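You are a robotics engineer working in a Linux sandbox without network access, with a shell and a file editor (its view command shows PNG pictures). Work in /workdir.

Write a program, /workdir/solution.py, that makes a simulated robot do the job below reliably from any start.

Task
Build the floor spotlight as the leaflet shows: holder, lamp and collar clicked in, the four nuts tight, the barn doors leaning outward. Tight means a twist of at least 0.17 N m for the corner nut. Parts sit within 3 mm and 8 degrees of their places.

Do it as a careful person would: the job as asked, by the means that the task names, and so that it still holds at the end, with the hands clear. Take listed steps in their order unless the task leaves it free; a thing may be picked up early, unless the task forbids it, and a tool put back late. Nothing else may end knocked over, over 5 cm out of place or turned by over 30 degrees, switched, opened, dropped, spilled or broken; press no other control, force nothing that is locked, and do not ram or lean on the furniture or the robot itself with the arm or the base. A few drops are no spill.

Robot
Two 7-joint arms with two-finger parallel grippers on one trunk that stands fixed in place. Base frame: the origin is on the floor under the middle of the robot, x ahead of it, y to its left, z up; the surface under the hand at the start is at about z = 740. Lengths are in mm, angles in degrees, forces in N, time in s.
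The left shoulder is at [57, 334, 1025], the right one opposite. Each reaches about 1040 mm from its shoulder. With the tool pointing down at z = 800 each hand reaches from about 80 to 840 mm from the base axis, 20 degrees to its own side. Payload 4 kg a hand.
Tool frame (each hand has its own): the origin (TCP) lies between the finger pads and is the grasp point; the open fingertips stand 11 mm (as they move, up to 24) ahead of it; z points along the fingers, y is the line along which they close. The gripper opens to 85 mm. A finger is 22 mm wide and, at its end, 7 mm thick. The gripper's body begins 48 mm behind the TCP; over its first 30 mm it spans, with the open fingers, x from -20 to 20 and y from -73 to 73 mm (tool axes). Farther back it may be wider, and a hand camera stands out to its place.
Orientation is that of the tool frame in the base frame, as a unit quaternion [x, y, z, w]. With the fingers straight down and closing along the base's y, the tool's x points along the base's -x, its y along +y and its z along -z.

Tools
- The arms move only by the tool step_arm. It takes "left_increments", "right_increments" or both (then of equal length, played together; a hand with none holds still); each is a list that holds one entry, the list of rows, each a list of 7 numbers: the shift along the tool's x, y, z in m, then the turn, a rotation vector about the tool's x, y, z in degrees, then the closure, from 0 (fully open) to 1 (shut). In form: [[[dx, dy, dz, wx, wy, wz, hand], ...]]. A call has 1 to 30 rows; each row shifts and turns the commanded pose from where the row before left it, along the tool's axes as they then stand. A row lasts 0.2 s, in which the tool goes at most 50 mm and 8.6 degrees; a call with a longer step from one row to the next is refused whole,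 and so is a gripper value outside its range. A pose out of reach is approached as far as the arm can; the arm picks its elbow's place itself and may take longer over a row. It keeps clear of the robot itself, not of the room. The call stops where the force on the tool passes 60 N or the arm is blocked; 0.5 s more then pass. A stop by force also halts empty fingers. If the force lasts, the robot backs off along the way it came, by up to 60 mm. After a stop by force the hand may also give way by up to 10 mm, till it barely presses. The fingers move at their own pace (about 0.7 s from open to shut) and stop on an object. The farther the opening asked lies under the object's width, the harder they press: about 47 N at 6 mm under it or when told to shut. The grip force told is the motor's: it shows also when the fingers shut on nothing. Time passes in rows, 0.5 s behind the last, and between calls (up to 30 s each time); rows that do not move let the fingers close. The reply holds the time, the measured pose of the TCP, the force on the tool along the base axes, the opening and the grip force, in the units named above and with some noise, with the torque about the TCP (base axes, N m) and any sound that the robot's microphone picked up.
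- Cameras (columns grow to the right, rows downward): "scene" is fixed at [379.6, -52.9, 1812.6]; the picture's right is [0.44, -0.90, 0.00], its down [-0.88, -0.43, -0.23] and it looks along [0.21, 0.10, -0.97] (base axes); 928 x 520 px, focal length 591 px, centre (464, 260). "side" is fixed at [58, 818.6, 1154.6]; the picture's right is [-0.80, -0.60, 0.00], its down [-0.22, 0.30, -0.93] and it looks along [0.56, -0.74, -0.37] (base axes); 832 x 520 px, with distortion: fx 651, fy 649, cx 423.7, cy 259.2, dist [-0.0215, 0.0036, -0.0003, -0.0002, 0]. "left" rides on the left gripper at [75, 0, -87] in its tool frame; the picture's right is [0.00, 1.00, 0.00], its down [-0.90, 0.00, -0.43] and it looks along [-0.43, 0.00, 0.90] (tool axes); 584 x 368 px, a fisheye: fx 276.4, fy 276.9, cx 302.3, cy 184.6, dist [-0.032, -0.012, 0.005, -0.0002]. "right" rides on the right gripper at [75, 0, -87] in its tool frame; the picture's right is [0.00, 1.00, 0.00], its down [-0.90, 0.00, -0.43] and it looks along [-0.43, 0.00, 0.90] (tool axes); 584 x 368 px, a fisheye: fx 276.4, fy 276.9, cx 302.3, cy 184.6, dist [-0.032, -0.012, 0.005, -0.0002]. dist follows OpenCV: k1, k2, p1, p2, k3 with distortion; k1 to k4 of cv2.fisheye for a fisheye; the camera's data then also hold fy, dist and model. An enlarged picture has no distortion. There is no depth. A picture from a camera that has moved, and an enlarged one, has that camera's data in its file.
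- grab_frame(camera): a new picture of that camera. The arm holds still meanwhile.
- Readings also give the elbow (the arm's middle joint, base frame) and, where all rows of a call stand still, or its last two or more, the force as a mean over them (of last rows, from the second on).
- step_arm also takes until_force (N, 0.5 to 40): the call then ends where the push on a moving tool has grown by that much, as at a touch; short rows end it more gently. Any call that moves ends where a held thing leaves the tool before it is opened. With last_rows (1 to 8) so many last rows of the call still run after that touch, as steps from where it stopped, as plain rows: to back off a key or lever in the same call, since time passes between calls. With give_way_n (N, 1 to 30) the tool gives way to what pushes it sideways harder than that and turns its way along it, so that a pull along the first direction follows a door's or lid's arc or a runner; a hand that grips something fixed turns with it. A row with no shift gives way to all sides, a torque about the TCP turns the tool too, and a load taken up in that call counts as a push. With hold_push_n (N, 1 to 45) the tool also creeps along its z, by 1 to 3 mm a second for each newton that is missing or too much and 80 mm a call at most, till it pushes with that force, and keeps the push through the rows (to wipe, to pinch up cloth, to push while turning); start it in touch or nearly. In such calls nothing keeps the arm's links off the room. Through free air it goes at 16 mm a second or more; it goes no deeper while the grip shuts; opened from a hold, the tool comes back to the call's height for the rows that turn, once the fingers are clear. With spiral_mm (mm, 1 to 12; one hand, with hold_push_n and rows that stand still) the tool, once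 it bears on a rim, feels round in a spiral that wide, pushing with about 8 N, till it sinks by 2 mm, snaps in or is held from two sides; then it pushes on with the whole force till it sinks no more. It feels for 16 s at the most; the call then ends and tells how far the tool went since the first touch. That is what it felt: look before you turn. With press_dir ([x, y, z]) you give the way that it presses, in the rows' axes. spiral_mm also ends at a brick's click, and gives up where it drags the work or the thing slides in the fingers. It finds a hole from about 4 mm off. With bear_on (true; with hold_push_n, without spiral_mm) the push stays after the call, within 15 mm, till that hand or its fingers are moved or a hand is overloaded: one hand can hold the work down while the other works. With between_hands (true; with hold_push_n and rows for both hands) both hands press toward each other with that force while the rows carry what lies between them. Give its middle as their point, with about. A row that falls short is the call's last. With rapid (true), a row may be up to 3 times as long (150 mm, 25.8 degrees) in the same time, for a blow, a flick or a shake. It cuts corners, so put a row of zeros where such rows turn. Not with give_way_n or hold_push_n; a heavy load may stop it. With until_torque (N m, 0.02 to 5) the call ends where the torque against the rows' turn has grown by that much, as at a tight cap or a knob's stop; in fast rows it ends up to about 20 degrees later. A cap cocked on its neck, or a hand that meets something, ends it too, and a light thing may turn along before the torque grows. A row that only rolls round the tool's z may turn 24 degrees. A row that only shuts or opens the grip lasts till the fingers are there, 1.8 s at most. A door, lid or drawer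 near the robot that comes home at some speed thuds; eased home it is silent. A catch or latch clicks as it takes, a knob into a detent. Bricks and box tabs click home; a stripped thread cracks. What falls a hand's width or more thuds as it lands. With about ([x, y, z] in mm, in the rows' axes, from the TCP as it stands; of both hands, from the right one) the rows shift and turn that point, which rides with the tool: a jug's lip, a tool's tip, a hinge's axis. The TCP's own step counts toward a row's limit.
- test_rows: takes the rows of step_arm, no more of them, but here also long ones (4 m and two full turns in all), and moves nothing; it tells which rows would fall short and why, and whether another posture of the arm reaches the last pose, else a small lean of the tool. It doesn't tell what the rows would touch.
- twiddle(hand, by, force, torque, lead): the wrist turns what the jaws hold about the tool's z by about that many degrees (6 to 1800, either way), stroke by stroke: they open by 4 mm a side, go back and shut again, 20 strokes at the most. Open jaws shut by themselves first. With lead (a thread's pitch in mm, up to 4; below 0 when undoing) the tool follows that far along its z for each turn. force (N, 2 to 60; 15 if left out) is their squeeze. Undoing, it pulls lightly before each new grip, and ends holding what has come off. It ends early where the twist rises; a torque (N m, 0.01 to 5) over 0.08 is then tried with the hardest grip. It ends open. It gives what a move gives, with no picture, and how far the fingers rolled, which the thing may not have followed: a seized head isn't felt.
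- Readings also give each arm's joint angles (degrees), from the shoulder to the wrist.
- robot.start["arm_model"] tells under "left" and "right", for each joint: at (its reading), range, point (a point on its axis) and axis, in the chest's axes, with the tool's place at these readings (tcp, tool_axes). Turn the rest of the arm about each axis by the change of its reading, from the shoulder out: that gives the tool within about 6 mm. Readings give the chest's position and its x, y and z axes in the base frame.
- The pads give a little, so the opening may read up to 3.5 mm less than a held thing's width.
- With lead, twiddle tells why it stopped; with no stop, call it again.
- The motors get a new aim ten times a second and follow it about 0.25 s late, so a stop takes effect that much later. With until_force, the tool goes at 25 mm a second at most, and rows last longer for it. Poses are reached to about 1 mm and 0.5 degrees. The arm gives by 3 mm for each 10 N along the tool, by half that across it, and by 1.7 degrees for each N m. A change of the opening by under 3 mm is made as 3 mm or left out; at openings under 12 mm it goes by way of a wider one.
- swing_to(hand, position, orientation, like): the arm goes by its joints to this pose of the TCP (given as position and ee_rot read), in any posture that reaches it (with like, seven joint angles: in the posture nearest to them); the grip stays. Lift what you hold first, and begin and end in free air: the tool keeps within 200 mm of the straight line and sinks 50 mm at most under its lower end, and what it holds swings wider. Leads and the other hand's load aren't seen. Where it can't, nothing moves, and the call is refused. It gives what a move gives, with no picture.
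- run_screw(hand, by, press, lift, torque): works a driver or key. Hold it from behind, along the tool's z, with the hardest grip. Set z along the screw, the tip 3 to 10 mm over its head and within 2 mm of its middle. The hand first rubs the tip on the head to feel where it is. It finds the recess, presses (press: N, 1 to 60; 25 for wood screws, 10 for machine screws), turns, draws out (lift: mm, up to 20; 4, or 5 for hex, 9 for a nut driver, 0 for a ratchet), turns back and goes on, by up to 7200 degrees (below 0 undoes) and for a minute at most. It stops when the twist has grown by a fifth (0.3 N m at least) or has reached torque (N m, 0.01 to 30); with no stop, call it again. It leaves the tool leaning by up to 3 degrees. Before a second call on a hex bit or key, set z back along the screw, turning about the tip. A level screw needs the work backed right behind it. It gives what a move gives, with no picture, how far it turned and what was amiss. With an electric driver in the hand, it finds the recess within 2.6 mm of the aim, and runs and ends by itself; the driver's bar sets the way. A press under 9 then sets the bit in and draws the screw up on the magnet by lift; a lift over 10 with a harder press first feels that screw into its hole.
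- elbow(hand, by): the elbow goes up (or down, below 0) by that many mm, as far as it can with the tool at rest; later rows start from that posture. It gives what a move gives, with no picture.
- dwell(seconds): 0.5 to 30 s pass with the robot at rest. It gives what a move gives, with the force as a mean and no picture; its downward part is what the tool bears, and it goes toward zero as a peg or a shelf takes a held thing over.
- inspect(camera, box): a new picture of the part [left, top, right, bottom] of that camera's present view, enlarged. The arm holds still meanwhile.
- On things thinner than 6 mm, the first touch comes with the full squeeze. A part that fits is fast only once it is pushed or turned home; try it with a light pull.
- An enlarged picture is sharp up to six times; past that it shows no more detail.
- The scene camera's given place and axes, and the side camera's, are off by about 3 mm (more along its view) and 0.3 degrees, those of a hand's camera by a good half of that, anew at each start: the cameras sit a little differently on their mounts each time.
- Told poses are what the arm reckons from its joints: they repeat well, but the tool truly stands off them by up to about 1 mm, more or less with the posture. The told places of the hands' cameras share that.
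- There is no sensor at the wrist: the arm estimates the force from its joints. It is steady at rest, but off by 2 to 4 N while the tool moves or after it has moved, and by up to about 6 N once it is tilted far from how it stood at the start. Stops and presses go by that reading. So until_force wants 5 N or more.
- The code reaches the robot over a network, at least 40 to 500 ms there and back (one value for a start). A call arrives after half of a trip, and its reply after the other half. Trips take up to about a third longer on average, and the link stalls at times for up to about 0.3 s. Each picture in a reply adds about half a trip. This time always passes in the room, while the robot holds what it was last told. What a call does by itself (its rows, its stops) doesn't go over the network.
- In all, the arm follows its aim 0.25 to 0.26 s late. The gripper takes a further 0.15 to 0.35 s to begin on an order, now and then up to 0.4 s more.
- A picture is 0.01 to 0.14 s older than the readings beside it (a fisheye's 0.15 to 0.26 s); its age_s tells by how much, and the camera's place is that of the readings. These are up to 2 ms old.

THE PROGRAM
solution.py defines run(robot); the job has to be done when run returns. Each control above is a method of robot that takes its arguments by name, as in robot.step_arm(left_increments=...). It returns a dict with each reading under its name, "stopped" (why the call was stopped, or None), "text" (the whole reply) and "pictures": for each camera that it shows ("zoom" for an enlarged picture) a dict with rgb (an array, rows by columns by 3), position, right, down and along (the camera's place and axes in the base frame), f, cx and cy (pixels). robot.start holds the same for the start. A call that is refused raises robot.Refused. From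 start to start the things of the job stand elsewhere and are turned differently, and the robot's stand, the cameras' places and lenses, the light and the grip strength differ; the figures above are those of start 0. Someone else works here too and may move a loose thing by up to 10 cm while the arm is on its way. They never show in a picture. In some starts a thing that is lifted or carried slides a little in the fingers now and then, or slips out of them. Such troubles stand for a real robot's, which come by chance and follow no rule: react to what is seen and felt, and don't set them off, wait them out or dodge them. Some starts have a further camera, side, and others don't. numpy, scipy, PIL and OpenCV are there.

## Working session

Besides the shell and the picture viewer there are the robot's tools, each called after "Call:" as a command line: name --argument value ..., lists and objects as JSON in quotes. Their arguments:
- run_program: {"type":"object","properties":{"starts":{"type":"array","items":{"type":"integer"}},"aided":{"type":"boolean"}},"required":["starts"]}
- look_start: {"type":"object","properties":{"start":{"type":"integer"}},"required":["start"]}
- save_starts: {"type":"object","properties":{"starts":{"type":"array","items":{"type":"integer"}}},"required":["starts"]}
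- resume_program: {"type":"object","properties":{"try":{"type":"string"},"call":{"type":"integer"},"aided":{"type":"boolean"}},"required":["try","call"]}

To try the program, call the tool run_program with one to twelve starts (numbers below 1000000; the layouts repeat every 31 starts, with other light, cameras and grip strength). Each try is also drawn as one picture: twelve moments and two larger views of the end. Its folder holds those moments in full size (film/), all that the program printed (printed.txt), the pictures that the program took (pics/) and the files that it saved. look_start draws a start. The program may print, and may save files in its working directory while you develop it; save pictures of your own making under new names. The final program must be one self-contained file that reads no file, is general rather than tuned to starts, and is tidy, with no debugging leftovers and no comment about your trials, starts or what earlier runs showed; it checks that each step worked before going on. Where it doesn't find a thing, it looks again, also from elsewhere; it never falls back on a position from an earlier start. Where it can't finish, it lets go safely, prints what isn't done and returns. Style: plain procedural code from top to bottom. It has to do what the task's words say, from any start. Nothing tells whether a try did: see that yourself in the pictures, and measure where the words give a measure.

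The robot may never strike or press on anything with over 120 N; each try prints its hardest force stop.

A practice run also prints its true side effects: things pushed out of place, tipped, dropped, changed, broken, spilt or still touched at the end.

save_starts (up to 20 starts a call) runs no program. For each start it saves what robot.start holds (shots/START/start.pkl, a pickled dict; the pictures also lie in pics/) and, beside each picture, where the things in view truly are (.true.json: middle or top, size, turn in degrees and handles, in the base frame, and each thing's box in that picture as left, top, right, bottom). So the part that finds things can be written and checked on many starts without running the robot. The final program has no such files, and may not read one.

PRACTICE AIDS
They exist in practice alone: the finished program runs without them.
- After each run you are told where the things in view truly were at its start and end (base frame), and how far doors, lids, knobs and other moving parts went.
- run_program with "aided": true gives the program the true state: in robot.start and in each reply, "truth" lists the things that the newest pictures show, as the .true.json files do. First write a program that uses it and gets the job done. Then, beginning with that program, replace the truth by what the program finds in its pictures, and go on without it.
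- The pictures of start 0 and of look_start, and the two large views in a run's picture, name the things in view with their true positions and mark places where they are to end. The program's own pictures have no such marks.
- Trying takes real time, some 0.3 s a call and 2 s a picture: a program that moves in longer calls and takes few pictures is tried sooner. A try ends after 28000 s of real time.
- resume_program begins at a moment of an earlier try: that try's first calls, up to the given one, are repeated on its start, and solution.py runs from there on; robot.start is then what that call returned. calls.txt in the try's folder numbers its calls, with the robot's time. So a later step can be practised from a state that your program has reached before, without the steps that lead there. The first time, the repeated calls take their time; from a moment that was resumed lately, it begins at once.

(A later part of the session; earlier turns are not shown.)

```bash
cd /workdir && cat dev/build.sh && cat tmp/x_g.py && wc -l dev/*.py
```

```text
#!/bin/bash
# usage: build.sh final | build.sh dev [STOP] [RESUME.pkl] [extra.py]
cd /workdir
cat dev/p[1-9]_*.py > solution.py
if [ "$1" = dev ]; then
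  echo "STOP=${2:-None}; RESUME='${3:+/workdir/$3}'; TRACED='survey pick_up pass_over set_down put_home refine tighten study make_sure recover slide_clear click_in put_aside find_chassis regain_assembly check_seat seek call_witness feel_in holds_twist'.split()" >> solution.py
  cat dev/harness.py >> solution.py
  [ -n "$4" ] && cat $4 >> solution.py
fi
python3 -c "import ast;ast.parse(open('/workdir/solution.py').read())" && wc -l solution.py
LIMIT=5400
MOST=12
     9 dev/dbg.py
    25 dev/e1.py
    46 dev/e2.py
    66 dev/e3.py
    34 dev/e4.py
    16 dev/e5.py
    23 dev/e6.py
   109 dev/harness.py
    24 dev/kin_test.py
    80 dev/lib0.py
    47 dev/meas.py
    12 dev/mont.py
   198 dev/old_p1_arm.py
   226 dev/p1_arm.py
   188 dev/p2_mesh.py
   159 dev/p3_parts.py
   367 dev/p4_find.py
   421 dev/p5_plan.py
   126 dev/p6_see.py
   198 dev/p7_move.py
   331 dev/p8_job.py
   426 dev/p9_seat.py
  3131 total
```

```bash
cd /workdir && dev/build.sh dev "" "" tmp/x_g.py && cat dev/harness.py && df -h /workdir | tail -1
```

```text
2554 solution.py


# ======== development harness
import pickle, time, os, traceback, re
np.set_printoptions(precision=2, suppress=True, linewidth=220)
H = {"calls": 0, "t0": time.time(), "n": 0}
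LOG = open("log.txt", "a", buffering=1)
def say(*a): print(*a, file=LOG)
def f3(v): return "[" + " ".join("%.1f" % x for x in np.ravel(v)) + "]"
_call = call
def call(control, **a):
    try: r = _call(control, **a)
    except state["robot"].Refused as e:
        say("  !! REFUSED", control, e); H["refused"] = H.get("refused", 0) + 1
        if H["refused"] > 2: raise KeyboardInterrupt
        raise
    H["calls"] += 1
    if r.get("truth"): H["truth"] = r["truth"]
    special = {k: v for k, v in a.items() if not k.endswith("increments") and k not in ("box", "press_dir")}
    if control == "step_arm": h = "left" if "left_increments" in a else "right"
    else: h = a.get("hand")
    if control == "test_rows":
        if "every row is in reach" not in r["text"]: say("  !! test_rows", r["text"][:500].replace("\n", " | "))
        return r
    if control == "elbow" and H.get("raising"): say("   elbow", h, r[h + "_joint angles"])
    if control in ("twiddle", "swing_to") or control == "step_arm" and (special or r["stopped"]) or re.search("heard", r["text"]):
        text = " | ".join(l for l in r["text"].split("\n") if l.strip() and not re.match(r"(time|left_|right_|chest|truth|\w+ joints allow)", l))[:600]
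        say("   #%d t%.0f" % (H["calls"], r["time"]), control, special, *( (f3(r[h + "_position"]), "F", f3(r[h + "_ft_force"]), "w", r[h + "_grip_width"]) if h else ()), text)
    return r
def overlay(thing, pose, picture, blockers, name):
    im = np.clip(picture["image"][..., ::-1] / 255, 0, 1) ** 0.7 * 255; im = np.ascontiguousarray(im.astype(np.uint8)); sh = SHAPES[thing["kind"]]
    for u in project(picture, carry(pose, sh["points"][visible_edges(sh, pose, picture, blockers, 500)])): cv2.circle(im, (int(u[0] * 16), int(u[1] * 16)), 10, (0, 0, 255), -1, cv2.LINE_AA, 4)
    return im
_locate = locate
def locate(thing, pictures, reach, play, *a, **k):
    t0 = time.time(); pose, score = _locate(thing, pictures, reach, play, *a, **k); H["n"] += 1
    m = middle_of(SHAPES[thing["kind"]]); name = "o%04d_%03d.jpg" % (H["calls"], H["n"])
    say("   locate", thing["kind"], "%.2f" % score, "at", f3(carry(pose, m)), "moved", f3(carry(pose, m) - centre_of(thing)), f3(turn_vector(pose @ inv(thing["pose"]))), name, "%.1fs" % (time.time() - t0))
    near = [x for x in H.get("truth", []) if thing["kind"].split()[-1] in x["name"] and "centre" in x]
    if near and thing["kind"] != "chassis":
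        x = min(near, key=lambda x: norm(x["centre"] - carry(pose, m))); say("        truth off", f3(x["centre"] - carry(pose, m)), "tilt", x.get("tilt"), "mine %.0f" % angle_between(pose[:3, 2], Z), "yaw", x.get("yaw"), "mine %.0f" % heading(pose[:3, 0]))
    cv2.imwrite(name, np.hstack([overlay(thing, pose, picture, blockers_of(thing), name) for picture in pictures]), [1, 85])
    return pose, score
def describe(way):
    t = way["pose"] @ way["grip"]["frame"] if "pose" in way else np.eye(4)
    return "%s lean%.0f w%.0f gap%.0f gc%.1f" % (way["hand"], angle_between(t[:3, 2], -Z), way["grip"]["width"], way.get("gap", 0), way["grip"].get("cost", 0))
_plan_for = plan_for
def plan_for(*a, **k):
    t0 = time.time(); plan, thing = _plan_for(*a, **k)
    say("  plan %.1f" % plan["cost"], *[key + ":" + describe(plan[key]) for key in ("first", "last", "down") if key in plan], "taken w%.0f" % plan["taken"]["width"] if "taken" in plan else "slide " + f3(plan["slide"]) if "slide" in plan else "", "%.1fs" % (time.time() - t0))
    return plan, thing
_hazard = hazard
def hazard(*a):
    H.setdefault("haz", []).append(_hazard(*a)); return H["haz"][-1]
_travel = travel
def travel(hand, goal, *a, **k):
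    H["haz"] = []; t0 = state["readings"]["time"]; _travel(hand, goal, *a, **k); t = tool(hand)
    say("   travel", hand, f3(goal[:3, 3]), "ways", len(H["haz"]), "lack %.0f" % min(H["haz"]), "err", f3(t[:3, 3] - goal[:3, 3]), f3(turn_vector(t @ inv(goal))), "q", reading(hand, "joint angles").round().astype(int), "%.0fs" % (state["readings"]["time"] - t0))
_raise_elbow = raise_elbow
def raise_elbow(hand):
    H["raising"] = 1; _raise_elbow(hand); H["raising"] = 0
_set_grip = set_grip
def set_grip(hand, width):
    w = _set_grip(hand, width)
    if width == 0: say("   shut", hand, w, "F", f3(reading(hand, "ft_force")))
    return w
_line = line
def line(hand, pose, *a, **k):
    r = _line(hand, pose, *a, **k); t = tool(hand)
    say("     line", hand, "err", f3(t[:3, 3] - pose[:3, 3]), f3(turn_vector(t @ inv(pose)))); return r
def traced(name):
    f = globals()[name]
    def g(*a, **k):
        say("  >", name, "#%d t%.0f real%.0f" % (H["calls"], state.get("readings", {}).get("time", 0), time.time() - H["t0"]))
        try: return f(*a, **k)
        except Trouble as e: say("  !!", name, e); raise
    globals()[name] = g
for name in TRACED:
    if name in globals(): traced(name)
_advance = advance
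def advance(step, *a, **k):
    pickle.dump({k: v for k, v in state.items() if k not in ("robot", "grips")}, open("ck%04d.pkl" % H["calls"], "wb"))
    n = [s is step for s in state["steps"]].index(True); say("STEP", n, step["kind"], "#%d" % H["calls"])
    if STOP is not None and n >= STOP or state["troubles"] > globals().get("MOST", 9) or time.time() - H["t0"] > globals().get("LIMIT", 9e9): raise KeyboardInterrupt
    return _advance(step, *a, **k)
_begin = begin
def begin(robot):
    if RESUME:
        state.update(pickle.load(open(RESUME, "rb")), robot=robot, grips={}); H["calls"] = int(RESUME[-8:-4])
        state["readings"].update(robot.start)
        if "steps" not in state:
            for t in state["things"]:
                if "seat" not in t: t["survey"] = 1
            state.update(clicks=2, troubles=0, steps=[{**step, "clicks": sum(bool(o["push"]) for o in STEPS[:i + 1]) * bool(step["push"]), "done": i < 9} for i, step in enumerate(STEPS)])
        for mine, step in zip(state["steps"], STEPS): mine.update(step)
        state.setdefault("look at", []); state.setdefault("astray", False); state.setdefault("haunts", []); state.setdefault("failed", [])
        if state["hold"]: state["hold"].setdefault("came from", tool(state["hold"]["hand"])[:3, 3])
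    else: _begin(robot)
    only = globals().get("ONLY", {}).get(int(os.getcwd().split("start")[-1]))
    if only:
        for i, s in enumerate(state["steps"]):
            s["done"] = s["done"] or i not in only
            if s["push"]: s["clicks"] = 0 if s["done"] and "part" not in s else state["clicks"] + sum(bool(o["push"]) and not o["done"] for o in state["steps"][:i + 1])
_run = run
def run(robot):
    try: _run(robot)
    except KeyboardInterrupt: pass
    except Exception: traceback.print_exc(file=LOG); print(traceback.format_exc()[-500:])
    print("calls", H["calls"], "sim %.0f" % state["readings"]["time"], "real %.0f" % (time.time() - H["t0"]), "cpu %.0f" % time.process_time(), "steps", sum(s["done"] for s in state["steps"]))
/dev/vda        252G   41G   42G  50% /
```

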